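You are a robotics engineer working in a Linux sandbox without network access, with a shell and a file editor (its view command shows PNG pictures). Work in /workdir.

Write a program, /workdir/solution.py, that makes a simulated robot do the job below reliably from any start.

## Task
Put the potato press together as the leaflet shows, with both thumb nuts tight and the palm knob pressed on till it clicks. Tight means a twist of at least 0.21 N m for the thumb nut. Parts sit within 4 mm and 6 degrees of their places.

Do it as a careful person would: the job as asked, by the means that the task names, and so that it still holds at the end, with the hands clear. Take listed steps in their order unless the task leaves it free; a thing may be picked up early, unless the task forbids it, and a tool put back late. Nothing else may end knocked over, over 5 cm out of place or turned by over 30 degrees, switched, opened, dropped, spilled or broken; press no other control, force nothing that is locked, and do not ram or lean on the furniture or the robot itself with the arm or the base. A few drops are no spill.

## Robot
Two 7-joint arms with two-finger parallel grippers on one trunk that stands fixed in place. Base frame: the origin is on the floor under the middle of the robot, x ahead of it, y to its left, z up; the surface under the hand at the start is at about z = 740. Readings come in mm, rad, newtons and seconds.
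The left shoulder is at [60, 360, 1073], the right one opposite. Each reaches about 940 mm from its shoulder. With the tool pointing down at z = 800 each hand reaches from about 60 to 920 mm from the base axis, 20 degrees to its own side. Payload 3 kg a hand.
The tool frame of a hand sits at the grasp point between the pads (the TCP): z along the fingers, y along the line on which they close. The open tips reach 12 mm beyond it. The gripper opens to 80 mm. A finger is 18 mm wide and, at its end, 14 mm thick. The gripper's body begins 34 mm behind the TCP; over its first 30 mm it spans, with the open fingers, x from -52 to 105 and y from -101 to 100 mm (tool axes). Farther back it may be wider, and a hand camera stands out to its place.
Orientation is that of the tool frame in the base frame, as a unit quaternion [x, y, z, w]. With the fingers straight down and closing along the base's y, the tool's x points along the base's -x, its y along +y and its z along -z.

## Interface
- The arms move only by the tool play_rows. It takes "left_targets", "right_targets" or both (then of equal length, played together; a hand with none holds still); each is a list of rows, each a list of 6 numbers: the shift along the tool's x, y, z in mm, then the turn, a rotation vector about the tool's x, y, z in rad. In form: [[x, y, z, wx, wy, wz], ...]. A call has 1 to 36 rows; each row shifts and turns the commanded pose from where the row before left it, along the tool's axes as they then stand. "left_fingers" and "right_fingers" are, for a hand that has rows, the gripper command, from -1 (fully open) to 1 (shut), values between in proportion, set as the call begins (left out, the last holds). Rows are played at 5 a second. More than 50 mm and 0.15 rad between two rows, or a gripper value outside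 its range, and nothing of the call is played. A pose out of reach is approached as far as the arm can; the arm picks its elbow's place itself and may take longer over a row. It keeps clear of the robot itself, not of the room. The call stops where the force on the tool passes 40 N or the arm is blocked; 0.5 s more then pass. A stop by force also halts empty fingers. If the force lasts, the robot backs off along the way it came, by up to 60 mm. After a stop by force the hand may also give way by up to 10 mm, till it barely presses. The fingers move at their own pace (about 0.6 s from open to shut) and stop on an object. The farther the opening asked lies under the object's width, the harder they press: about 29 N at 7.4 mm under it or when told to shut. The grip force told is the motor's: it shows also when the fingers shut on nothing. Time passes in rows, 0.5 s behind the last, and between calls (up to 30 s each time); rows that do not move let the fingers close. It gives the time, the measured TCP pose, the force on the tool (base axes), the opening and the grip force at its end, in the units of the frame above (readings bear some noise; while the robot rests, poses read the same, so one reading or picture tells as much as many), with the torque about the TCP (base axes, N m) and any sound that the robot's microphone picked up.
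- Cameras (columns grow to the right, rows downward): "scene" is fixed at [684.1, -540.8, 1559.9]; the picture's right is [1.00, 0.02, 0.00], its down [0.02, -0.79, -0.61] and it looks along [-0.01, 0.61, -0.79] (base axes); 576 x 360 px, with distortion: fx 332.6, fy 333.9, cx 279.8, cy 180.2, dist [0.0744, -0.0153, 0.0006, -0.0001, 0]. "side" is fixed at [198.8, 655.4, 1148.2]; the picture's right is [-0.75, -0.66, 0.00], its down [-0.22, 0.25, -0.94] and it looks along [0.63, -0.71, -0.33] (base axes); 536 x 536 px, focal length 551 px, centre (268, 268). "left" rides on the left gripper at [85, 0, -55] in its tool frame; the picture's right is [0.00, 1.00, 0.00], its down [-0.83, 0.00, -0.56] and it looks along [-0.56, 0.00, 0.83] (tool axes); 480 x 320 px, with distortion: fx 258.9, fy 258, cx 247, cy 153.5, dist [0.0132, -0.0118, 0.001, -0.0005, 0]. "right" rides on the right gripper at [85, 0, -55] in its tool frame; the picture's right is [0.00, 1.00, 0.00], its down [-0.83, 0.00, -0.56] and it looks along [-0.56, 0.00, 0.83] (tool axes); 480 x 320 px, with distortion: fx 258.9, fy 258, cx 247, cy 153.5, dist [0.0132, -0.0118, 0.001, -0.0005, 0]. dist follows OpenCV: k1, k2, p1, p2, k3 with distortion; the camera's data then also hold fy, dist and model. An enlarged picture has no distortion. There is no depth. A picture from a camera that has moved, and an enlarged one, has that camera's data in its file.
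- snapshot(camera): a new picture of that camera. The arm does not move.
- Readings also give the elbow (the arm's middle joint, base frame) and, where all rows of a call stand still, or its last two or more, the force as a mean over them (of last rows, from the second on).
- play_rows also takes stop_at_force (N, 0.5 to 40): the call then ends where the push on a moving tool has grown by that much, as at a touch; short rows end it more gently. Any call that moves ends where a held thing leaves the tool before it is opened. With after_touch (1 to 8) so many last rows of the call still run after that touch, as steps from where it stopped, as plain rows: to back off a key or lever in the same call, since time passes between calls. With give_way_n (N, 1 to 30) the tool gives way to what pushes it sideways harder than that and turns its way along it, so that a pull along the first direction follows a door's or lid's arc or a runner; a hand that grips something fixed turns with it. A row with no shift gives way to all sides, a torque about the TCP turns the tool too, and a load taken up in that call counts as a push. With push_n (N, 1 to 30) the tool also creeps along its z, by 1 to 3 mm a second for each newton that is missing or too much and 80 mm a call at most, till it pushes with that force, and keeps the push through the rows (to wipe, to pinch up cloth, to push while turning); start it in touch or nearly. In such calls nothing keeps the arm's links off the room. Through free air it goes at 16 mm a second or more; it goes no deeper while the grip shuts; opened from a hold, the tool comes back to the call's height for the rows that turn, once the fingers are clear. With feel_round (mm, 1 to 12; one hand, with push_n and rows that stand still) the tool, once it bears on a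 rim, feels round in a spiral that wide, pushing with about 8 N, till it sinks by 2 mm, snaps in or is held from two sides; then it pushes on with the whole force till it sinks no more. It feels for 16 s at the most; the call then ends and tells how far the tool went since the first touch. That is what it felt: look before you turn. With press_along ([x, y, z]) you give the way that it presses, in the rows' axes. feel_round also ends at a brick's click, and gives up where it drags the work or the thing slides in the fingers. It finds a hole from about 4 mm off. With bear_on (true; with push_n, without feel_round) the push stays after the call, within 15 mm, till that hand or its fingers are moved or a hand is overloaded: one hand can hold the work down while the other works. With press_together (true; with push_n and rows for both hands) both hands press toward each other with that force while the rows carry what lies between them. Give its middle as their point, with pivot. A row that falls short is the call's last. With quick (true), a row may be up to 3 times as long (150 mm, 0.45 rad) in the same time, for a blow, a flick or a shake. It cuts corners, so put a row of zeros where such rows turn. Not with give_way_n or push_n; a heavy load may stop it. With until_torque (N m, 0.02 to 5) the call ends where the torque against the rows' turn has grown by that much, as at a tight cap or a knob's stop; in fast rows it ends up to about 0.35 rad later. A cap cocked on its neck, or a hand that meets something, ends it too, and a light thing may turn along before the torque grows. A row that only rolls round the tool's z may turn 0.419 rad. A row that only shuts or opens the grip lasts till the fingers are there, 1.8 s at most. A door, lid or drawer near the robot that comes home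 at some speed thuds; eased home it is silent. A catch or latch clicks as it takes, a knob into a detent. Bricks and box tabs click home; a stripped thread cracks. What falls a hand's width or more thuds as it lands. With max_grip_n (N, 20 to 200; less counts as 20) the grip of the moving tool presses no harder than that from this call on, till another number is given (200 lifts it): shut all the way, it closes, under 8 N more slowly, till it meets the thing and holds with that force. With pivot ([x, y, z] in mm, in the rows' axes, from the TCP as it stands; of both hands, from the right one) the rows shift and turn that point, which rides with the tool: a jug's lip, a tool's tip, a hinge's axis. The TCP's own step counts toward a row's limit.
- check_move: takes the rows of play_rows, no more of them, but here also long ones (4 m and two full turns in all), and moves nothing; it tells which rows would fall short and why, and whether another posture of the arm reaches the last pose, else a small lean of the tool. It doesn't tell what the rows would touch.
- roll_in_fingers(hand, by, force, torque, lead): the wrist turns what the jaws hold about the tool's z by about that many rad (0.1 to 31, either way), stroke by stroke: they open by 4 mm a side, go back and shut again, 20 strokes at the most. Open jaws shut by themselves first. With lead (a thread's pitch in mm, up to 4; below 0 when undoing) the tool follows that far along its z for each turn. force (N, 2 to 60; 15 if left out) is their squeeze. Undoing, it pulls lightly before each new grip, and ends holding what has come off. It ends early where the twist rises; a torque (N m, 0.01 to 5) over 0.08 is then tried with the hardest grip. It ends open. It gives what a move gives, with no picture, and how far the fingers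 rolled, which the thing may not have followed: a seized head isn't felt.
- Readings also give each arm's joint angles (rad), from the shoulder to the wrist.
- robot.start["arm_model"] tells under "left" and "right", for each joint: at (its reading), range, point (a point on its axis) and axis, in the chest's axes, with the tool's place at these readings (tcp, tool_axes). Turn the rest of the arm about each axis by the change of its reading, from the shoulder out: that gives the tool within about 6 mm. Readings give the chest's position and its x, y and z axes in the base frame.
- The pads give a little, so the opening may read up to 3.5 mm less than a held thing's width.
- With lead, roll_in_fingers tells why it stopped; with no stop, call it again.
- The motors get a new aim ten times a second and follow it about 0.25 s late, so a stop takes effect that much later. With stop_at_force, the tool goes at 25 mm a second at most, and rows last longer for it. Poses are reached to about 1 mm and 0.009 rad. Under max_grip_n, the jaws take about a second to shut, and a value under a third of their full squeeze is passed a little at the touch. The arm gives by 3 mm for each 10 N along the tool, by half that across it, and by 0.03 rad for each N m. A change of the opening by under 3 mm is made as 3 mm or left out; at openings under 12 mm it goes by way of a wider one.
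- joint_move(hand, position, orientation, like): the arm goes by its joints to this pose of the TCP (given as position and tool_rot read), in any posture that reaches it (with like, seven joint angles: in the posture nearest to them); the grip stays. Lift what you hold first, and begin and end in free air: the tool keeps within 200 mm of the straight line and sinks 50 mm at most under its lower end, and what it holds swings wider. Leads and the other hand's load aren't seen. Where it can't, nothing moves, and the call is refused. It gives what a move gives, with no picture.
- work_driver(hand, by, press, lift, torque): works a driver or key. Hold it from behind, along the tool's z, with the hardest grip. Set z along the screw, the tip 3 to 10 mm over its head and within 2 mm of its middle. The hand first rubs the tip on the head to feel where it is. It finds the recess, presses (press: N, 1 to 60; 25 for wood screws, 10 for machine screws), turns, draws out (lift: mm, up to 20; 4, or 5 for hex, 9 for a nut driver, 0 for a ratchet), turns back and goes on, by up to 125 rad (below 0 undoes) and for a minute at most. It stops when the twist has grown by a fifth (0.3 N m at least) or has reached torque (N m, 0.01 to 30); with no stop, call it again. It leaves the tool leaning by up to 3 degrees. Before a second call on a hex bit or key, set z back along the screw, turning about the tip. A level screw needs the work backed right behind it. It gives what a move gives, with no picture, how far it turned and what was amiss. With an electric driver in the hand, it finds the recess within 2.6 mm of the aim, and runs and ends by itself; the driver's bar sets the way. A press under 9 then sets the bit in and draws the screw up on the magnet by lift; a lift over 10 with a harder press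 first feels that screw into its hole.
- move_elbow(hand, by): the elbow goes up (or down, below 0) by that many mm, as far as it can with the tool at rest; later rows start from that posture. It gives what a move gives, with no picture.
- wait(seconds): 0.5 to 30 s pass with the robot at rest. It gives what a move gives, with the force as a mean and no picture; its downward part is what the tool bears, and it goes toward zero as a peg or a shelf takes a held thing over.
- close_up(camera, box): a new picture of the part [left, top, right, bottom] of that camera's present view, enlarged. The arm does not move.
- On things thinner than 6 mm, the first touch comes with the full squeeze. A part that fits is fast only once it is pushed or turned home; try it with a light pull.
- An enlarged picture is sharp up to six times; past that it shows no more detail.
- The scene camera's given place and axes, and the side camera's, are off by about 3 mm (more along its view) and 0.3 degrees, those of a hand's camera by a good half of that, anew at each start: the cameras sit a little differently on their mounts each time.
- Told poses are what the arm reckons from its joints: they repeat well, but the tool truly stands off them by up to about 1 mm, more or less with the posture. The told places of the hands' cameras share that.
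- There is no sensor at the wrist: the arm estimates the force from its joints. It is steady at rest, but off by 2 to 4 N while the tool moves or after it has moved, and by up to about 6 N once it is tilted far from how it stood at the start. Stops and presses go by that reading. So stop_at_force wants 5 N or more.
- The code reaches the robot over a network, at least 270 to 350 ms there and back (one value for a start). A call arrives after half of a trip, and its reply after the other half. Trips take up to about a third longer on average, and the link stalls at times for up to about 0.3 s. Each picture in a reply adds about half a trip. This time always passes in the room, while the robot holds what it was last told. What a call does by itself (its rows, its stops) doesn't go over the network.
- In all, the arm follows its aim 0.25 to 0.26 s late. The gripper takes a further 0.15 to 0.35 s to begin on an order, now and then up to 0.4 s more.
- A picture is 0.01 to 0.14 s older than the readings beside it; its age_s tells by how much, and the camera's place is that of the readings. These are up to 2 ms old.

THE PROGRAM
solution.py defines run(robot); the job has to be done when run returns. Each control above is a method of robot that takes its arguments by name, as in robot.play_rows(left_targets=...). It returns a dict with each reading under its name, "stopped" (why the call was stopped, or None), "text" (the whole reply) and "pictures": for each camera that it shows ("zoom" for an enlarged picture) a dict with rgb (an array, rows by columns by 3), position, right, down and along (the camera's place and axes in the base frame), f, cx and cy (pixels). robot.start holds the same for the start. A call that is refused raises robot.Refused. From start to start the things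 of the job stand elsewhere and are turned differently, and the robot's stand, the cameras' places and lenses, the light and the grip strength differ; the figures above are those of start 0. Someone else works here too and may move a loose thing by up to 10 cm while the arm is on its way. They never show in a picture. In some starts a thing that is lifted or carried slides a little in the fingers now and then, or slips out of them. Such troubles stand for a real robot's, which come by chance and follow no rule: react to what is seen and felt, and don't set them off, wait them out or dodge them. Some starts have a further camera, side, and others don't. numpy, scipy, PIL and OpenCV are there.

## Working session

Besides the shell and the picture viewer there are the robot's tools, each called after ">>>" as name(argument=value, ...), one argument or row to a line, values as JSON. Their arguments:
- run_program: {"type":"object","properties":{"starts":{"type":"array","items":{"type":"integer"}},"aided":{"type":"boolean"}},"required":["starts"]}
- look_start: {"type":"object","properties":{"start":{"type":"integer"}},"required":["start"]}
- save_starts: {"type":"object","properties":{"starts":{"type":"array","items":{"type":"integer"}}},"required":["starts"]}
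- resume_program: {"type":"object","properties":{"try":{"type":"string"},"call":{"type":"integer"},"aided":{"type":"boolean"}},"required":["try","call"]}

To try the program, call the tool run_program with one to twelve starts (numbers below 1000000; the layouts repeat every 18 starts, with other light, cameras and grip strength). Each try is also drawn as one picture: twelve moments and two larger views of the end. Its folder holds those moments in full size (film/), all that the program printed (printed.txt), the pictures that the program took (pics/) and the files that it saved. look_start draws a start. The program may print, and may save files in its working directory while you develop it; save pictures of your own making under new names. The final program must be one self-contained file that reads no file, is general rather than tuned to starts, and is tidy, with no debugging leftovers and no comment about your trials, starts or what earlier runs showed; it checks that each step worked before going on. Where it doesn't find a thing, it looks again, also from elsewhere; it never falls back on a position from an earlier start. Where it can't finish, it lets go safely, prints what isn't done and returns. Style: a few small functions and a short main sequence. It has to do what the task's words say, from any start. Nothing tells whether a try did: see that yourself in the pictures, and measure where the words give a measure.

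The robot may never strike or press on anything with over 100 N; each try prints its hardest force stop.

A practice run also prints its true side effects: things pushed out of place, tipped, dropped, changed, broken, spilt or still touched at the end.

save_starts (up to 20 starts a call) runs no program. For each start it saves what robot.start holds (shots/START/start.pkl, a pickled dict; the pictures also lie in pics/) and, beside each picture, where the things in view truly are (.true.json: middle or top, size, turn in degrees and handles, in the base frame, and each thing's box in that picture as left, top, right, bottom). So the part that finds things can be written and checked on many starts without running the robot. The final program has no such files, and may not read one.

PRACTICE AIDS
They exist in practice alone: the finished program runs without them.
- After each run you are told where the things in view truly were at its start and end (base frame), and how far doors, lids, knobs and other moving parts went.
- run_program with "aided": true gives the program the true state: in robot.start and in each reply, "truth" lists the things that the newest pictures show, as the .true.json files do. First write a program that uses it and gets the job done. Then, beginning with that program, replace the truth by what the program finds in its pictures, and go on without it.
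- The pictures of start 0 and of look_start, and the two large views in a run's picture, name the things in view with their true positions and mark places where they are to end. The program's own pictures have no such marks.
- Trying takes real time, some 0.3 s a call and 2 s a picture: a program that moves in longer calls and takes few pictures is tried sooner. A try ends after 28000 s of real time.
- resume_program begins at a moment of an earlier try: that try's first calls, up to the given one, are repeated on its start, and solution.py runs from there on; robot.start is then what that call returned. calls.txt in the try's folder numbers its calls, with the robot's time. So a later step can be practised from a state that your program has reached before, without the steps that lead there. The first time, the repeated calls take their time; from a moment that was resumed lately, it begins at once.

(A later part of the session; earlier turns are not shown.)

>>> run_program(
  starts=[19,20,25,26,28,34],
  aided=true,
)

```text
start 19: the program ran to its end; ended at 1954 s after 607 calls; force stops 0; side effects: press hopper on the floor; picture: runs/040_start19/film.png
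truly, at the start (base frame, mm): press base middle [755.0, -21.0, 825.0], turned -91.0 degrees; mash cup middle [569.0, 308.0, 759.0], turned -147.0 degrees; spacer sleeve middle [745.0, 125.0, 761.0], turned 110.0 degrees; spacer sleeve middle [648.0, 314.0, 761.0], turned 87.0 degrees; hopper cradle middle [612.0, -2.0, 746.0], turned -88.0 degrees; ricing disc middle [625.0, 163.0, 761.0], turned -126.0 degrees; hopper tube middle [769.0, 227.0, 770.0], turned 149.0 degrees; press plunger middle [525.0, -69.0, 797.0], turned 82.0 degrees; bridge bar middle [566.0, -239.0, 746.0], turned -142.0 degrees; buffer ring middle [837.0, -299.0, 744.0], turned 155.0 degrees; thumb nut middle [705.0, -162.0, 747.0], turned 43.0 degrees; thumb nut middle [691.0, -251.0, 747.0], turned -152.0 degrees; palm knob middle [778.0, -240.0, 752.0], turned 86.0 degrees; disc rest middle [625.0, 163.0, 750.0], turned -126.0 degrees; rack rod middle [695.0, 413.0, 762.0], turned 0.0 degrees; rack rod middle [695.0, 446.0, 762.0], turned 0.0 degrees
truly, at the end (base frame, mm): press base middle [755.0, -21.0, 825.0], turned -91.0 degrees; mash cup middle [755.0, -21.0, 769.0], turned 161.0 degrees; spacer sleeve middle [756.0, 50.0, 777.0], turned 130.0 degrees; spacer sleeve middle [754.0, -91.0, 777.0], turned 77.0 degrees; hopper cradle middle [755.0, -20.0, 804.0], turned -92.0 degrees; ricing disc middle [754.0, -21.0, 802.0], turned -142.0 degrees; hopper tube middle [994.0, 1229.0, 30.0], turned -40.0 degrees; press plunger middle [525.0, -69.0, 797.0], turned 82.0 degrees; bridge bar middle [566.0, -239.0, 746.0], turned -142.0 degrees; buffer ring middle [837.0, -299.0, 744.0], turned 155.0 degrees; thumb nut middle [705.0, -162.0, 747.0], turned 43.0 degrees; thumb nut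 middle [691.0, -251.0, 747.0], turned -152.0 degrees; palm knob middle [778.0, -240.0, 752.0], turned 86.0 degrees; press leaflet middle [930.0, -22.0, 873.0], turned -92.0 degrees; disc rest middle [625.0, 163.0, 750.0], turned -126.0 degrees; rack rod middle [695.0, 413.0, 762.0], turned 0.0 degrees

start 20: the program ran to its end; ended at 3618 s after 1128 calls; force stops 0; side effects: press plunger on the floor; picture: runs/040_start20/film.png
truly, at the start (base frame, mm): press base middle [764.0, -66.0, 825.0], turned -93.0 degrees; mash cup middle [704.0, 145.0, 759.0], turned -137.0 degrees; spacer sleeve middle [555.0, 169.0, 761.0], turned 85.0 degrees; spacer sleeve middle [590.0, 337.0, 761.0], turned -8.0 degrees; hopper cradle middle [643.0, -5.0, 746.0], turned -84.0 degrees; ricing disc middle [636.0, 274.0, 761.0], turned -89.0 degrees; hopper tube middle [775.0, 275.0, 770.0], turned -105.0 degrees; press plunger middle [864.0, 259.0, 797.0], turned -65.0 degrees; bridge bar middle [555.0, -97.0, 746.0], turned -92.0 degrees; buffer ring middle [633.0, -225.0, 744.0], turned 39.0 degrees; thumb nut middle [620.0, -318.0, 747.0], turned -5.0 degrees; thumb nut middle [702.0, -214.0, 747.0], turned -65.0 degrees; palm knob middle [733.0, -304.0, 752.0], turned 96.0 degrees; disc rest middle [636.0, 274.0, 750.0], turned -89.0 degrees; rack rod middle [695.0, 413.0, 762.0], turned 0.0 degrees; rack rod middle [695.0, 446.0, 762.0], turned 0.0 degrees
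truly, at the end (base frame, mm): press base middle [763.0, -66.0, 825.0], turned -92.0 degrees; mash cup middle [763.0, -66.0, 769.0], turned -123.0 degrees; spacer sleeve middle [761.0, -136.0, 777.0], turned -2.0 degrees; spacer sleeve middle [767.0, 5.0, 777.0], turned -24.0 degrees; hopper cradle middle [764.0, -66.0, 804.0], turned 88.0 degrees; ricing disc middle [765.0, -65.0, 802.0], turned -131.0 degrees; hopper tube middle [763.0, -66.0, 833.0], turned -70.0 degrees; press plunger middle [208.0, -307.0, 15.0], turned 142.0 degrees; bridge bar middle [540.0, 140.0, 746.0], turned -91.0 degrees; buffer ring middle [633.0, -225.0, 744.0], turned 39.0 degrees; thumb nut middle [620.0, -318.0, 747.0], turned -5.0 degrees; thumb nut middle [701.0, -213.0, 747.0], turned -65.0 degrees; palm knob middle [733.0, -304.0, 752.0], turned 96.0 degrees; disc rest middle [636.0, 274.0, 750.0], turned -89.0 degrees; rack rod middle [695.0, 413.0, 762.0], turned 0.0 degrees; rack rod middle [695.0, 446.0, 762.0], turned 0.0 degrees

start 25: the program ran to its end; ended at 2227 s after 759 calls; force stops 0; side effects: none; picture: runs/040_start25/film.png
truly, at the start (base frame, mm): press base middle [757.0, 72.0, 825.0], turned -86.0 degrees; mash cup middle [730.0, 267.0, 759.0], turned -76.0 degrees; spacer sleeve middle [592.0, -54.0, 761.0], turned 8.0 degrees; spacer sleeve middle [545.0, 304.0, 761.0], turned 13.0 degrees; hopper cradle middle [637.0, 80.0, 746.0], turned -90.0 degrees; ricing disc middle [689.0, 398.0, 761.0], turned -92.0 degrees; hopper tube middle [847.0, 361.0, 770.0], turned 13.0 degrees; press plunger middle [597.0, 393.0, 797.0], turned 32.0 degrees; bridge bar middle [551.0, 88.0, 746.0], turned -99.0 degrees; buffer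 ring middle [772.0, -246.0, 744.0], turned -101.0 degrees; thumb nut middle [695.0, -193.0, 747.0], turned 117.0 degrees; thumb nut middle [693.0, -104.0, 747.0], turned -9.0 degrees; palm knob middle [547.0, -229.0, 752.0], turned -31.0 degrees; disc rest middle [689.0, 398.0, 750.0], turned -92.0 degrees; rack rod middle [695.0, 513.0, 762.0], turned 0.0 degrees; rack rod middle [695.0, 546.0, 762.0], turned 0.0 degrees
truly, at the end (base frame, mm): press base middle [757.0, 72.0, 825.0], turned -86.0 degrees; mash cup middle [757.0, 73.0, 769.0], turned -116.0 degrees; spacer sleeve middle [761.0, 3.0, 777.0], turned 19.0 degrees; spacer sleeve middle [751.0, 143.0, 777.0], turned 35.0 degrees; hopper cradle middle [756.0, 73.0, 804.0], turned -86.0 degrees; ricing disc middle [757.0, 74.0, 802.0], turned -105.0 degrees; hopper tube middle [756.0, 74.0, 834.0], turned -118.0 degrees; press plunger middle [756.0, 74.0, 861.0], turned -44.0 degrees; bridge bar middle [757.0, 73.0, 892.0], turned -86.0 degrees; buffer ring middle [772.0, -246.0, 744.0], turned -101.0 degrees; thumb nut middle [695.0, -193.0, 747.0], turned 117.0 degrees; thumb nut middle [694.0, -106.0, 747.0], turned -8.0 degrees; palm knob middle [547.0, -229.0, 752.0], turned -31.0 degrees; press leaflet middle [935.0, 77.0, 873.0], turned -90.0 degrees; disc rest middle [689.0, 398.0, 750.0], turned -92.0 degrees

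start 26: the program ran to its end; ended at 771 s after 295 calls; force stops 0; side effects: none; picture: runs/040_start26/film.png
truly, at the start (base frame, mm): press base middle [764.0, -27.0, 825.0], turned -92.0 degrees; mash cup middle [766.0, 339.0, 759.0], turned 117.0 degrees; spacer sleeve middle [734.0, 237.0, 761.0], turned 115.0 degrees; spacer sleeve middle [634.0, 202.0, 761.0], turned -72.0 degrees; hopper cradle middle [632.0, 36.0, 746.0], turned -98.0 degrees; ricing disc middle [574.0, 251.0, 761.0], turned -89.0 degrees; hopper tube middle [862.0, 306.0, 770.0], turned -168.0 degrees; press plunger middle [628.0, 337.0, 797.0], turned -87.0 degrees; bridge bar middle [533.0, -26.0, 746.0], turned 83.0 degrees; buffer ring middle [587.0, -101.0, 744.0], turned -91.0 degrees; thumb nut middle [661.0, -336.0, 747.0], turned -149.0 degrees; thumb nut middle [549.0, -309.0, 747.0], turned -109.0 degrees; palm knob middle [745.0, 143.0, 752.0], turned -91.0 degrees; disc rest middle [574.0, 251.0, 750.0], turned -89.0 degrees; rack rod middle [695.0, 413.0, 762.0], turned 0.0 degrees; rack rod middle [695.0, 446.0, 762.0], turned 0.0 degrees
truly, at the end (base frame, mm): press base middle [764.0, -27.0, 825.0], turned -92.0 degrees; mash cup middle [764.0, -26.0, 769.0], turned 65.0 degrees; spacer sleeve middle [766.0, 43.0, 777.0], turned 94.0 degrees; spacer sleeve middle [761.0, -96.0, 777.0], turned -99.0 degrees; hopper cradle middle [763.0, -26.0, 804.0], turned -92.0 degrees; ricing disc middle [766.0, -28.0, 807.0], turned -118.0 degrees; hopper tube middle [862.0, 306.0, 770.0], turned -168.0 degrees; press plunger middle [628.0, 337.0, 797.0], turned -87.0 degrees; bridge bar middle [533.0, -26.0, 746.0], turned 83.0 degrees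; buffer ring middle [587.0, -101.0, 744.0], turned -91.0 degrees; thumb nut middle [661.0, -336.0, 747.0], turned -149.0 degrees; thumb nut middle [549.0, -309.0, 747.0], turned -109.0 degrees; palm knob middle [745.0, 143.0, 752.0], turned -91.0 degrees; press leaflet middle [936.0, -20.0, 873.0], turned -90.0 degrees; disc rest middle [574.0, 251.0, 750.0], turned -89.0 degrees; rack rod middle [695.0, 413.0, 762.0], turned 0.0 degrees

start 28: the program ran to its end; ended at 1036 s after 405 calls; force stops 0; side effects: none; picture: runs/040_start28/film.png
truly, at the start (base frame, mm): press base middle [760.0, -7.0, 825.0], turned -95.0 degrees; mash cup middle [684.0, 145.0, 759.0], turned 6.0 degrees; spacer sleeve middle [660.0, -62.0, 761.0], turned -79.0 degrees; spacer sleeve middle [833.0, 308.0, 761.0], turned -176.0 degrees; hopper cradle middle [581.0, 9.0, 746.0], turned 98.0 degrees; ricing disc middle [697.0, 231.0, 761.0], turned -94.0 degrees; hopper tube middle [742.0, 337.0, 770.0], turned 138.0 degrees; press plunger middle [581.0, 167.0, 797.0], turned 54.0 degrees; bridge bar middle [573.0, -203.0, 746.0], turned -175.0 degrees; buffer ring middle [641.0, -138.0, 744.0], turned 64.0 degrees; thumb nut middle [571.0, -295.0, 747.0], turned -97.0 degrees; thumb nut middle [910.0, -315.0, 747.0], turned -102.0 degrees; palm knob middle [733.0, -272.0, 752.0], turned 176.0 degrees; disc rest middle [697.0, 231.0, 750.0], turned -94.0 degrees; rack rod middle [695.0, 413.0, 762.0], turned 0.0 degrees; rack rod middle [695.0, 446.0, 762.0], turned 0.0 degrees
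truly, at the end (base frame, mm): press base middle [760.0, -7.0, 825.0], turned -95.0 degrees; mash cup middle [761.0, -6.0, 769.0], turned -4.0 degrees; spacer sleeve middle [754.0, -77.0, 777.0], turned -22.0 degrees; spacer sleeve middle [767.0, 63.0, 777.0], turned 162.0 degrees; hopper cradle middle [760.0, -7.0, 804.0], turned 85.0 degrees; ricing disc middle [680.0, 51.0, 741.0], turned -121.0 degrees; hopper tube middle [742.0, 337.0, 770.0], turned 138.0 degrees; press plunger middle [581.0, 167.0, 797.0], turned 54.0 degrees; bridge bar middle [573.0, -203.0, 746.0], turned -175.0 degrees; buffer ring middle [641.0, -138.0, 744.0], turned 64.0 degrees; thumb nut middle [571.0, -295.0, 747.0], turned -97.0 degrees; thumb nut middle [910.0, -315.0, 747.0], turned -102.0 degrees; palm knob middle [733.0, -272.0, 752.0], turned 176.0 degrees; press leaflet middle [935.0, -16.0, 873.0], turned -90.0 degrees; disc rest middle [697.0, 231.0, 750.0], turned -94.0 degrees; rack rod middle [695.0, 413.0, 762.0], turned 0.0 degrees

start 34: the program ran to its end; ended at 1411 s after 465 calls; force stops 0; side effects: none; picture: runs/040_start34/film.png
truly, at the start (base frame, mm): press base middle [750.0, 1.0, 825.0], turned -88.0 degrees; mash cup middle [542.0, 268.0, 759.0], turned 161.0 degrees; spacer sleeve middle [589.0, 179.0, 761.0], turned -8.0 degrees; spacer sleeve middle [726.0, 148.0, 761.0], turned 90.0 degrees; hopper cradle middle [619.0, -17.0, 746.0], turned -92.0 degrees; ricing disc middle [690.0, 235.0, 761.0], turned -94.0 degrees; hopper tube middle [789.0, 331.0, 770.0], turned -137.0 degrees; press plunger middle [646.0, 138.0, 797.0], turned -95.0 degrees; bridge bar middle [543.0, 40.0, 746.0], turned -94.0 degrees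; buffer ring middle [719.0, -233.0, 744.0], turned -75.0 degrees; thumb nut middle [629.0, -173.0, 747.0], turned 160.0 degrees; thumb nut middle [711.0, -341.0, 747.0], turned 80.0 degrees; palm knob middle [827.0, -302.0, 752.0], turned -98.0 degrees; disc rest middle [690.0, 235.0, 750.0], turned -94.0 degrees; rack rod middle [695.0, 413.0, 762.0], turned 0.0 degrees; rack rod middle [695.0, 446.0, 762.0], turned 0.0 degrees
truly, at the end (base frame, mm): press base middle [750.0, 1.0, 825.0], turned -88.0 degrees; mash cup middle [751.0, 0.0, 769.0], turned 132.0 degrees; spacer sleeve middle [753.0, -69.0, 777.0], turned 28.0 degrees; spacer sleeve middle [749.0, 71.0, 777.0], turned -102.0 degrees; hopper cradle middle [751.0, 1.0, 804.0], turned -88.0 degrees; ricing disc middle [748.0, 9.0, 810.0], turned -141.0 degrees; hopper tube middle [789.0, 331.0, 770.0], turned -137.0 degrees; press plunger middle [646.0, 138.0, 797.0], turned -95.0 degrees; bridge bar middle [543.0, 40.0, 746.0], turned -94.0 degrees; buffer ring middle [719.0, -233.0, 744.0], turned -75.0 degrees; thumb nut middle [629.0, -173.0, 747.0], turned 160.0 degrees; thumb nut middle [711.0, -341.0, 747.0], turned 80.0 degrees; palm knob middle [827.0, -302.0, 752.0], turned -98.0 degrees; disc rest middle [690.0, 235.0, 750.0], turned -94.0 degrees; press leaflet middle [923.0, 9.0, 873.0], turned -90.0 degrees; rack rod middle [695.0, 413.0, 762.0], turned 0.0 degrees
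```

```bash
cd /workdir && cp final_b.py solution.py && cat > dev/sum2.sh <<'E'
#!/bin/sh
for d in /workdir/runs/$1_*; do echo "== $(basename $d)"; grep -v '^ *$' $d/printed.txt | awk '/^[a-z]+ [a-z]+ -?[0-9]+ time/ {step=$2 " " $3; next} /INJECTED|drag|^the |^no |^there|^[A-Za-z]*Error|!! truth|aside|taken|Not fitted|is put together|on base|straightened/ { if (step!="") {print " [" step "]"; step=""}; sub(/^ +/,""); sub(/the (left|right) arm was stopped: /,""); if ($0!="injected") print "    " substr($0,1,120) }' | head -${N:-45}; done
E
sh dev/sum2.sh 040
```

```text
== 040_start19
 [sleeve -70]
    the spacer sleeve is not where it was
    !! truth [('sleeve', [641.0, 237.0, 761.0], 0)]
 [disc 0]
    INJECTED drop at row 10 [721.  27. 940.]
    !! truth [('disc', [745.0, -7.0, 811.0], 0)]
    on base [14.8  9.5 70.3] 1.0 0.96 #39 true [-1.0, -1.0] z -0 tilt 0
    drag left [746.  -6. 815.] [  9. -15.  -0.] 0.9396873837104113 -140.0 180.0 13.3
    dragged [  9.  -14.7  -4.5] [0.0, 1.5, 1.0] {'time': 504.0}
    the ricing disc lay beside its seat
    !! truth [('disc', [754.0, -21.0, 802.0], 0)]
    on base [ 0.3  0.2 61.4] 2.0 0.97 #46 true [-1.0, -0.0] z -0 tilt 0
 [tube 0]
    INJECTED drop at row 12 [757.  13. 985.]
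    !! truth [('tube', [496.0, -128.0, 770.0], 90)]
    on base [ 0.5  1.1 68.6] 5.0 0.18 #57 true [240.0, 1250.0] z -820 tilt 90
    the hopper tube is not to be seen
    !! truth [('tube', [994.0, 1229.0, 30.0], 90)]
    on base [-0.   4.2 65. ] 17.0 0.19 #77 true [243.0, 1250.0] z -816 tilt 90
    the hopper tube is not to be seen
    !! truth [('tube', [994.0, 1229.0, 30.0], 90)]
    on base [-0.   4.4 65.3] 17.0 0.19 #97 true [243.0, 1250.0] z -816 tilt 90
    the hopper tube is not to be seen
    !! truth [('tube', [994.0, 1229.0, 30.0], 90)]
    on base [ 0.4  5.3 66.2] 17.0 0.17 #118 true [244.0, 1250.0] z -817 tilt 90
    the hopper tube is not to be seen
    !! truth [('tube', [994.0, 1229.0, 30.0], 90)]
    on base [-0.   4.7 65.6] 17.0 0.19 #138 true [243.0, 1250.0] z -817 tilt 90
    the hopper tube is not to be seen
    !! truth [('tube', [994.0, 1229.0, 30.0], 90)]
    SystemError: enough
== 040_start20
 [sleeve -70]
    INJECTED drop at row 17 [ 738. -102.  971.]
    !! truth [('sleeve', [579.0, -111.0, 751.0], 90)]
    on base [-72.4   1.5 151.2] 0.0 0.14 #6 true [-181.0, 28.0] z -156 tilt 90
    aside bridge bar
    drag left [556. -97. 752.] [30. 52.  0.] 0 -31.0 164.0 7.2
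    dragged [30.4 51.9  0.3] [-0.2, -0.1, 3.3] {'time': 270.0}
    no hand can take the bridge bar
    !! truth [('sleeve', [607.0, -102.0, 751.0], 90), ('bar', [584.0, -47.0, 746.0], 0)]
    aside bridge bar
    taken 20.8 [1.0, 0.0, -1.4] [0.7, -1.2, -1.5] #24 true [-1.0, 21.0] z -13 tilt 90
 [cup 0]
    the mash cup is not where it was
    !! truth [('cup', [560.0, -5.0, 759.0], 0)]
 [cradle 0]
    the hopper cradle does not go on
    !! truth [('cradle', [760.0, -67.0, 904.0], 10)]
 [tube 0]
    INJECTED drop at row 17 [765. -41. 985.]
    !! truth [('tube', [739.0, -232.0, 770.0], 90)]
    on base [-1.1  2.3 63.9] 16.0 0.2 #85 true [-23.0, -165.0] z -65 tilt 90
    taken 59.2 [1.4, 0.0, -0.8] [1.4, -0.1, -0.6] #92 true [-1.0, 29.0] z -37 tilt 90
 [plunger 0]
    INJECTED drop at row 15 [ 776.  -19. 1027.]
    !! truth [('tube', [575.0, 41.0, 770.0], 90), ('plunger', [277.0, -323.0, 16.0], 102)]
    taken 58.6 [0.8, 2.0, -1.4] [1.8, -1.2, -0.8] #124 true [-1.0, 30.0] z -40 tilt 90
    the hopper tube did not stay upright
    !! truth []
 [plunger 0]
    the press plunger is not to be seen
    !! truth [('plunger', [208.0, -307.0, 15.0], 102)]
    the press plunger is not to be seen
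    !! truth [('plunger', [208.0, -307.0, 15.0], 102)]
    the press plunger is not to be seen
    !! truth [('plunger', [208.0, -307.0, 15.0], 102)]
    the press plunger is not to be seen
    !! truth [('plunger', [208.0, -307.0, 15.0], 102)]
    the press plunger is not to be seen
    !! truth [('plunger', [208.0, -307.0, 15.0], 102)]
    SystemError: enough
== 040_start25
 [sleeve 70]
    INJECTED drop at row 12 [710. 174. 942.]
    !! truth [('sleeve', [681.0, 212.0, 751.0], 90)]
    on base [100.6  30.5 168.2] 1.0 0.17 #12 true [-38.0, 41.0] z -172 tilt 90
    taken 20.8 [-2.2, 1.2, 3.0] [0.3, -1.1, -1.5] #19 true [-0.0, -20.0] z -15 tilt 90
 [disc 0]
    INJECTED drop at row 15 [747. 119. 939.]
    !! truth [('disc', [751.0, 93.0, 811.0], 0)]
    on base [21.5  3.8 69.9] 1.0 0.96 #49 true [-0.0, -1.0] z -0 tilt 0
    drag left [751.  94. 814.] [  5. -21.  -0.] 0.5680725848914718 -124.0 164.0 10.8
    dragged [  5.  -22.   -4.2] [-0.9, -1.0, -0.2] {'time': 568.1}
    the ricing disc lay beside its seat
    !! truth [('disc', [756.0, 75.0, 807.0], 11)]
    on base [ 2.5  0.7 65.8] 10.0 0.97 #56 true [0.0, 0.0] z -8 tilt 11
    drag left [756.  75. 815.] [ 1. -2. -0.] 8.015971177145227 -65.0 180.0 8.8
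    dragged [ 1.3 -1.  -5.2] [-2.8, 3.0, 4.7] {'time': 652.8}
    the ricing disc lay beside its seat
    !! truth [('disc', [757.0, 73.0, 802.0], 0)]
    on base [-0.4 -0.9 61.5] 4.0 0.98 #63 true [-1.0, 1.0] z -1 tilt 0
 [tube 0]
    INJECTED drop at row 15 [765. 100. 984.]
    !! truth [('tube', [588.0, 0.0, 770.0], 90)]
    on base [ 2.5  1.5 66.6] 13.0 0.19 #74 true [-167.0, -75.0] z -78 tilt 90
    taken 59.5 [5.0, 0.4, -1.8] [1.1, -0.7, 0.1] #81 true [2.0, 30.0] z -38 tilt 90
 [plunger 0]
    INJECTED drop at row 15 [ 727.  134. 1025.]
    !! truth [('plunger', [516.0, 80.0, 754.0], 104)]
    on base [ -0.3  -1.1 114.9] 9.0 0.3 #99 true [-242.0, 8.0] z -149 tilt 104
    aside bridge bar
    no hand can take the bridge bar
    !! truth [('plunger', [516.0, 80.0, 754.0], 104), ('bar', [549.0, 88.0, 746.0], 0)]
    aside bridge bar
    no hand can take the bridge bar
    !! truth [('plunger', [516.0, 80.0, 754.0], 104), ('bar', [549.0, 88.0, 746.0], 0)]
    aside bridge bar
    no hand can take the bridge bar
    !! truth [('plunger', [516.0, 80.0, 754.0], 104), ('bar', [549.0, 88.0, 746.0], 0)]
    taken 11.5 [4.9, 0.9, -2.0] [-0.5, -1.1, 1.2] #139 true [1.0, 55.0] z -44 tilt 96
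    the press plunger did not stay upright
    !! truth [('plunger', [511.0, -104.0, 755.0], 102), ('bar', [549.0, 88.0, 746.0], 0)]
    taken 12.1 [-3.3, -0.9, 2.7] [-0.6, -0.6, -1.9] #149 true [-1.0, -55.0] z -34 tilt 91
 [bar 0]
    SystemError: enough
== 040_start26
 [disc 0]
    INJECTED drop at row 16 [748.  -6. 940.]
    !! truth [('disc', [766.0, -29.0, 807.0], 168)]
    on base [-2.  -2.7 64.8] 11.0 0.99 #35 true [-2.0, -0.0] z -6 tilt 168
    drag right [767. -29. 814.] [-3.  2. -0.] 6.065456458320884 45.0 180.0 13.0
    dragged [ 1.2  0.8 -2.2] [3.6, -1.7, 3.8] {'time': 403.9}
    the ricing disc lay beside its seat
    !! truth [('disc', [766.0, -28.0, 807.0], 169)]
    on base [-1.7 -2.5 65.1] 11.0 0.98 #42 true [-1.0, 0.0] z -6 tilt 169
    drag right [767. -28. 815.] [-2.  2. -0.] 6.742803201663532 45.0 180.0 12.6
    dragged [ 0.6  0.4 -2.1] [3.1, -1.9, 4.3] {'time': 494.9}
    the ricing disc lay beside its seat
    !! truth [('disc', [766.0, -28.0, 807.0], 169)]
    on base [-1.5 -2.5 64.9] 11.0 0.99 #49 true [-1.0, 0.0] z -6 tilt 169
    drag right [767. -28. 815.] [-2.  1. -0.] 7.053196010970777 45.0 180.0 12.6
    dragged [ 0.1  0.3 -2.1] [4.2, -0.3, 5.0] {'time': 585.7}
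    the ricing disc lay beside its seat
    !! truth [('disc', [766.0, -28.0, 807.0], 169)]
    on base [-1.4 -2.4 65. ] 11.0 0.99 #56 true [-1.0, 0.0] z -6 tilt 169
    drag right [767. -28. 815.] [-2.  1. -0.] 7.3054503914747055 45.0 180.0 12.6
    dragged [-0.1  0.5 -2. ] [2.8, -1.5, 5.0] {'time': 675.5}
    the ricing disc lay beside its seat
    !! truth [('disc', [766.0, -28.0, 807.0], 169)]
    on base [-1.3 -2.6 65.1] 11.0 0.99 #63 true [-1.0, 0.0] z -6 tilt 169
    drag right [767. -28. 815.] [-3.  1. -0.] 7.093623019170586 45.0 180.0 12.3
    dragged [ 0.6  0.4 -2.5] [4.1, -2.2, 5.6] {'time': 766.3}
    the ricing disc lay beside its seat
    !! truth [('disc', [766.0, -28.0, 807.0], 169)]
    SystemError: enough
== 040_start28
 [sleeve -70]
    INJECTED drop at row 6 [679. -66. 912.]
    !! truth [('sleeve', [661.0, -67.0, 751.0], 90)]
    on base [-48.   10.5 167.6] 1.0 0.14 #6 true [-85.0, -13.0] z -172 tilt 90
    taken 20.9 [-0.3, 3.4, -1.2] [1.4, -0.3, -0.4] #13 true [-0.0, 21.0] z -15 tilt 90
 [cup 0]
    stopped in row 5 (left hand): the held thing left the tool; the commanded pose is now the measured one
    !! truth [('cup', [679.0, 136.0, 759.0], 0)]
 [disc 0]
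    INJECTED drop at row 10 [740.  71. 940.]
    !! truth [('disc', [680.0, 51.0, 741.0], 180)]
    on base [ 0.3  2.5 70.6] 2.0 0.77 #55 true [-79.0, 59.0] z -71 tilt 180
    drag right [759.  -8. 816.] [ 3. -1. -0.] 7.6242819727837325 50.0 180.0 8.5
    dragged [ 2.3 -0.6 -7.4] [0.1, 0.1, -0.9] {'time': 676.0}
    the ricing disc lay beside its seat
    !! truth [('disc', [680.0, 51.0, 741.0], 180)]
    on base [-0.   1.4 69.8] 3.0 0.77 #62 true [-80.0, 59.0] z -70 tilt 180
    drag right [760.  -8. 815.] [ 1. -0. -0.] 13.67182882827483 50.0 180.0 9.1
    dragged [ 0.7 -0.2 -7.2] [-0.9, 0.4, 0.1] {'time': 763.7}
    the ricing disc lay beside its seat
    !! truth [('disc', [680.0, 51.0, 741.0], 180)]
    on base [-0.4  2.  70.1] 0.0 0.75 #69 true [-79.0, 60.0] z -70 tilt 180
    drag right [759.  -9. 814.] [ 2.  0. -0.] 9.32376533654071 55.0 180.0 10.5
    dragged [ 1.8 -0.1 -7. ] [-0.1, -0.1, 0.8] {'time': 853.0}
    the ricing disc lay beside its seat
    !! truth [('disc', [680.0, 51.0, 741.0], 180)]
    on base [-0.7  1.7 70.3] 1.0 0.76 #76 true [-79.0, 60.0] z -70 tilt 180
    drag right [759.  -9. 815.] [ 2.  0. -0.] 10.710381210898264 55.0 180.0 9.9
    dragged [ 0.7 -0.1 -7.1] [-2.8, -2.1, 2.8] {'time': 942.5}
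    the ricing disc lay beside its seat
    !! truth [('disc', [680.0, 51.0, 741.0], 180)]
    on base [ 0.3  3.5 67.4] 5.0 0.76 #83 true [-78.0, 59.0] z -67 tilt 180
    drag right [758.  -8. 814.] [ 4. -1. -0.] 5.510736263472506 50.0 180.0 10.9
    dragged [ 2.7 -0.1 -7.1] [-0.6, -0.4, 1.3] {'time': 1031.3}
    the ricing disc lay beside its seat
    !! truth [('disc', [680.0, 51.0, 741.0], 180)]
    SystemError: enough
== 040_start34
 [sleeve 70]
    INJECTED drop at row 6 [726. 148. 905.]
    !! truth [('sleeve', [739.0, 194.0, 751.0], 90)]
    on base [70.   1.6 32.3] 0.0 0.13 #12 true [-8.0, 123.0] z -34 tilt 90
    taken 20.8 [0.7, 1.0, 3.8] [0.5, 5.0, -3.4] #19 true [0.0, -20.0] z -13 tilt 90
 [disc 0]
    INJECTED drop at row 12 [743.  33. 940.]
    !! truth [('disc', [748.0, 9.0, 810.0], 34)]
    on base [ 1.5  1.6 70.7] 0.0 0.64 #49 true [-1.0, 8.0] z -23 tilt 34
    the ricing disc is not to be seen
    !! truth [('disc', [748.0, 9.0, 810.0], 34)]
    on base [ 1.5  1.2 70.3] 0.0 0.62 #59 true [-2.0, 8.0] z -22 tilt 34
    the ricing disc is not to be seen
    !! truth [('disc', [748.0, 9.0, 810.0], 34)]
    on base [ 1.2  1.7 70.8] 0.0 0.63 #71 true [-1.0, 8.0] z -23 tilt 34
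    the ricing disc is not to be seen
    !! truth [('disc', [748.0, 9.0, 810.0], 34)]
    on base [ 1.5  1.6 70.6] 0.0 0.63 #80 true [-1.0, 8.0] z -23 tilt 34
    the ricing disc is not to be seen
    !! truth [('disc', [748.0, 9.0, 810.0], 34)]
    on base [ 1.4  1.6 70.6] 0.0 0.63 #91 true [-1.0, 8.0] z -23 tilt 34
    the ricing disc is not to be seen
    !! truth [('disc', [748.0, 9.0, 810.0], 34)]
    SystemError: enough
```

```bash
cd /workdir && cmp solution.py final_b.py && grep -v '^ *$' runs/040_start20/printed.txt | awk '/^hopper cradle/{p=1} /^ricing disc/{p=0} p' | cut -c1-215; echo; grep -h -A3 '^hopper cradle' runs/031_*/printed.txt runs/040_*/printed.txt runs/039_*/printed.txt | grep '   grip' | cut -c1-100
```

```text
hopper cradle 0 time 758.8 call 281
   pick right [643.4  -5.5 753.5] -44.0 tilt 0.0 cost 8.7
   seen [-0.66 -0.45 -0.  ] 0.75 [ 0.5  0.8  0.   1.6 -0.   0.7  1.3]
   grip 73.2 32.8 [ 0.18 -1.3  -0.16] 0.77 bias [-0.2 -0.2  0.4] [-0.3  0.2  0.2]
   held [0.14 0.12 0.14] [0.2 0.3 0.4] 0.74 73.2 #55 true [-0.0, -0.0] z 0 tilt 0
   base [764.35 -66.61 740.1 ] 87.17 0.12 0.69
   down [  1.5  -0.3 159.8] [1.8, 2.3, -0.7] {'stopped': 'stopped in row 2 (right hand): the force on the tool changed by as muc', 'time': 791.9}
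   down [  1.5  -1.  158.6] [3.1, 1.8, -1.6] {'stopped': 'stopped in row 1 (right hand): the force on the tool changed by as muc', 'time': 793.4}
   held [ 1.39 -0.06 -5.13] [-1.1  3.1  0.3] 0.3 72.5 #57 true [-0.0, -2.0] z -17 tilt 15
   base [763.88 -66.49 740.17] 87.58 0.13 0.7
   down [-7.000e-01 -1.000e-01  1.636e+02] [2.4, 1.2, 1.0] {'stopped': 'stopped in row 2 (right hand): the force on the tool changed by as muc', 'time': 804.7}
   down [-3.000e-01  1.000e-01  1.636e+02] [2.9, 0.5, 0.7] {'stopped': 'stopped in row 1 (right hand): the force on the tool changed by as muc', 'time': 806.2}
   feel [  2.5  -2.4 151.8] [0.6, -0.4, 1.1] {'stopped': 'stopped in row 15 (right hand): it sank and bears again, or is held fr', 'time': 817.7, 'the right tool went since the first touch': [2.7, 4.2, -11.5]}
   held [-2.16 -1.95  4.94] [0.1 3.8 0.7] 0.47 72.5 #59 true [-2.0, 0.0] z -9 tilt 7
   base [763.87 -66.64 740.24] 87.62 0.15 0.68
   down [  0.4  -0.7 167.9] [1.4, -1.7, -1.0] {'stopped': 'stopped in row 1 (right hand): the force on the tool changed by as muc', 'time': 831.9}
   down [ 1.000e-01 -4.000e-01  1.679e+02] [1.1, -1.7, -1.0] {'stopped': 'stopped in row 1 (right hand): the force on the tool changed by as muc', 'time': 833.5}
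   feel [  0.8   2.  155.7] [1.1, -1.5, -0.2] {'stopped': 'stopped in row 15 (right hand): it sank and bears again, or is held fr', 'time': 839.8, 'the right tool went since the first touch': [-2.6, -0.2, -12.3]}
the hopper cradle does not go on
   !! at 839.8 call 322 [('right', [758.0, -68.0, 910.0], 72.5, {'stopped': 'stopped in row 15 (right hand): it sank and bears again, or is held fr', 'time': 839.8, 'the right tool went since the first touch': [-2.6
   !! truth [('cradle', [760.0, -67.0, 904.0], 10)]
survey leaflet [840. -21.] 0.95 knob [ 734. -305.] 0.90 nut [ 703. -214.] 0.87 nut [ 621. -318.] 0.82 tube [777. 275.] 0.72 disc [637. 274.] 0.96 ring [ 634. -225.] 0.77 plunger [866. 259.] 0.64 rest [637. 274.] 0.0
   examine [([647.0, -5.0, 739.0], 1, 0.81, 2923), ([647.0, -5.0, 750.0], 178, 0.81, 2633)] #62 true [-0.0, 0.0] z 0 tilt 0
   backdrop 0.06 True
   pick right [646.6  -5.1 753.5] -39.0 tilt 0.0 cost 8.5
   seen [ 0.03  0.06 -0.  ] 0.75 [ 0.5  0.8  0.1  1.6 -0.1  0.7  1.3]
   grip 73.2 32.9 [ 0.36 -1.11 -0.13] 0.77 bias [-0.2 -0.4  0.5] [-0.4  0.2  0.2]
   held [ 0.19 -0.03  0.22] [0.1 0.3 0.2] 0.74 73.2 #67 true [-0.0, 0.0] z 0 tilt 0
   base [763.81 -66.54 740.14] 87.61 0.15 0.71
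   down [ 1.3 -0.  57.9] [-0.2, 2.4, 2.3] {'time': 957.4}
   let go {'time': 959.8}
   check [-0.3 -1.5 -2.6] 0.2 0.66 #69 true [0.0, -1.0] z -0 tilt 0

   grip 73.4 33.2 [ 0.13 -0.23 -0.03] 0.77 bias [ 0.  -0.1  0.1] [-0.3  0.3  0.3]
   grip 73.4 44.1 [ 0.15 -0.32 -0.17] 0.77 bias [0.  0.  0.1] [-0.   0.2 -0.2]
   grip 73.3 36.4 [ 0.25  1.47 -0.28] 0.72 bias [-0.3  0.2  0.4] [ 0.2  0.4 -0.4]
   grip 73.4 28.9 [ 0.9   0.17 -0.3 ] 0.77 bias [0.  0.1 0.1] [-0.   0.5 -0.6]
   grip 73.3 42.7 [ 0.84  1.76 -0.27] 0.76 bias [0.  0.  0.1] [-0.1  0.2 -0.2]
   grip 73.2 37.4 [ 0.35 -1.01  0.  ] 0.75 bias [0.1 0.1 0.1] [-0.2  0.5 -0.2]
   grip 73.3 32.0 [-0.1   1.13 -0.31] 0.75 bias [-0.1  0.1  0.3] [ 0.   0.5 -0.8]
   grip 73.4 30.3 [ 0.47  1.4  -0.25] 0.77 bias [-0.   0.1  0.1] [-0.3  0.3 -0.1]
   grip 73.3 29.4 [0.58 0.21 0.15] 0.74 bias [ 0.1 -0.2  0.2] [ 0.7 -0.6 -0.1]
   grip 73.3 44.0 [ 0.37 -0.49 -0.04] 0.72 bias [0.1 0.  0.1] [ 0.1  0.5 -0.5]
   grip 73.2 40.1 [ 0.53 -0.34 -0.04] 0.71 bias [ 0.  -0.   0.1] [-0.2  0.4 -0.6]
   grip 73.2 32.8 [ 0.18 -1.3  -0.16] 0.77 bias [-0.2 -0.2  0.4] [-0.3  0.2  0.2]
   grip 73.5 26.2 [0.35 0.29 0.13] 0.76 bias [0.  0.1 0. ] [-0.2  0.5  0.5]
   grip 73.2 34.5 [ 0.14 -0.54 -0.09] 0.75 bias [-0.2  0.1  0.2] [ 0.1  0.3 -0.3]
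   grip 73.4 29.1 [-0.21 -0.82 -0.43] 0.75 bias [-0.4  0.3  0.5] [ 0.2  0.5 -0.5]
   grip 73.3 29.9 [0.48 0.05 0.18] 0.74 bias [-0.1 -0.   0. ] [-0.   0.5  0.3]
   grip 73.2 39.6 [ 0.53 -0.56 -0.24] 0.73 bias [0.  0.  0.1] [-0.2  0.3 -0.4]
   grip 73.2 32.8 [ 0.66 -0.92 -0.1 ] 0.76 bias [-0.2 -0.3  0.3] [-0.3  0.1  0.1]
   grip 73.4 31.1 [ 0.46 -0.94 -0.2 ] 0.78 bias [-0.1 -0.1  0.2] [-0.   0.3  0.2]
   grip 73.3 41.1 [ 0.4  -0.65 -0.26] 0.74 bias [-0.3  0.2  0.3] [ 0.   0.4 -0.3]
   grip 73.5 26.3 [0.3  0.21 0.08] 0.78 bias [-0.1 -0.1  0. ] [-0.1  0.4  0.3]
   grip 73.2 35.0 [ 0.26 -0.6  -0.07] 0.75 bias [-0.2  0.1  0.2] [ 0.1  0.4 -0.4]
   grip 73.4 39.2 [ 0.35 -0.51 -0.01] 0.75 bias [-0.1 -0.1  0.1] [-0.1  0.6  0.4]
```

```bash
cd /workdir; cmp solution.py final_b.py && echo same; wc -l solution.py; ls; ls runs 2>/dev/null | tail -5
```

```text
same
1396 solution.py
dev
dev_old1
dev_old2
dev_old3
dev_old4
dev_old5
dev_old6
dev_old7
dev_old8
final_a.py
final_b.py
pics
runs
shots
solution.py
start0
040_start20
040_start25
040_start26
040_start28
040_start34
```

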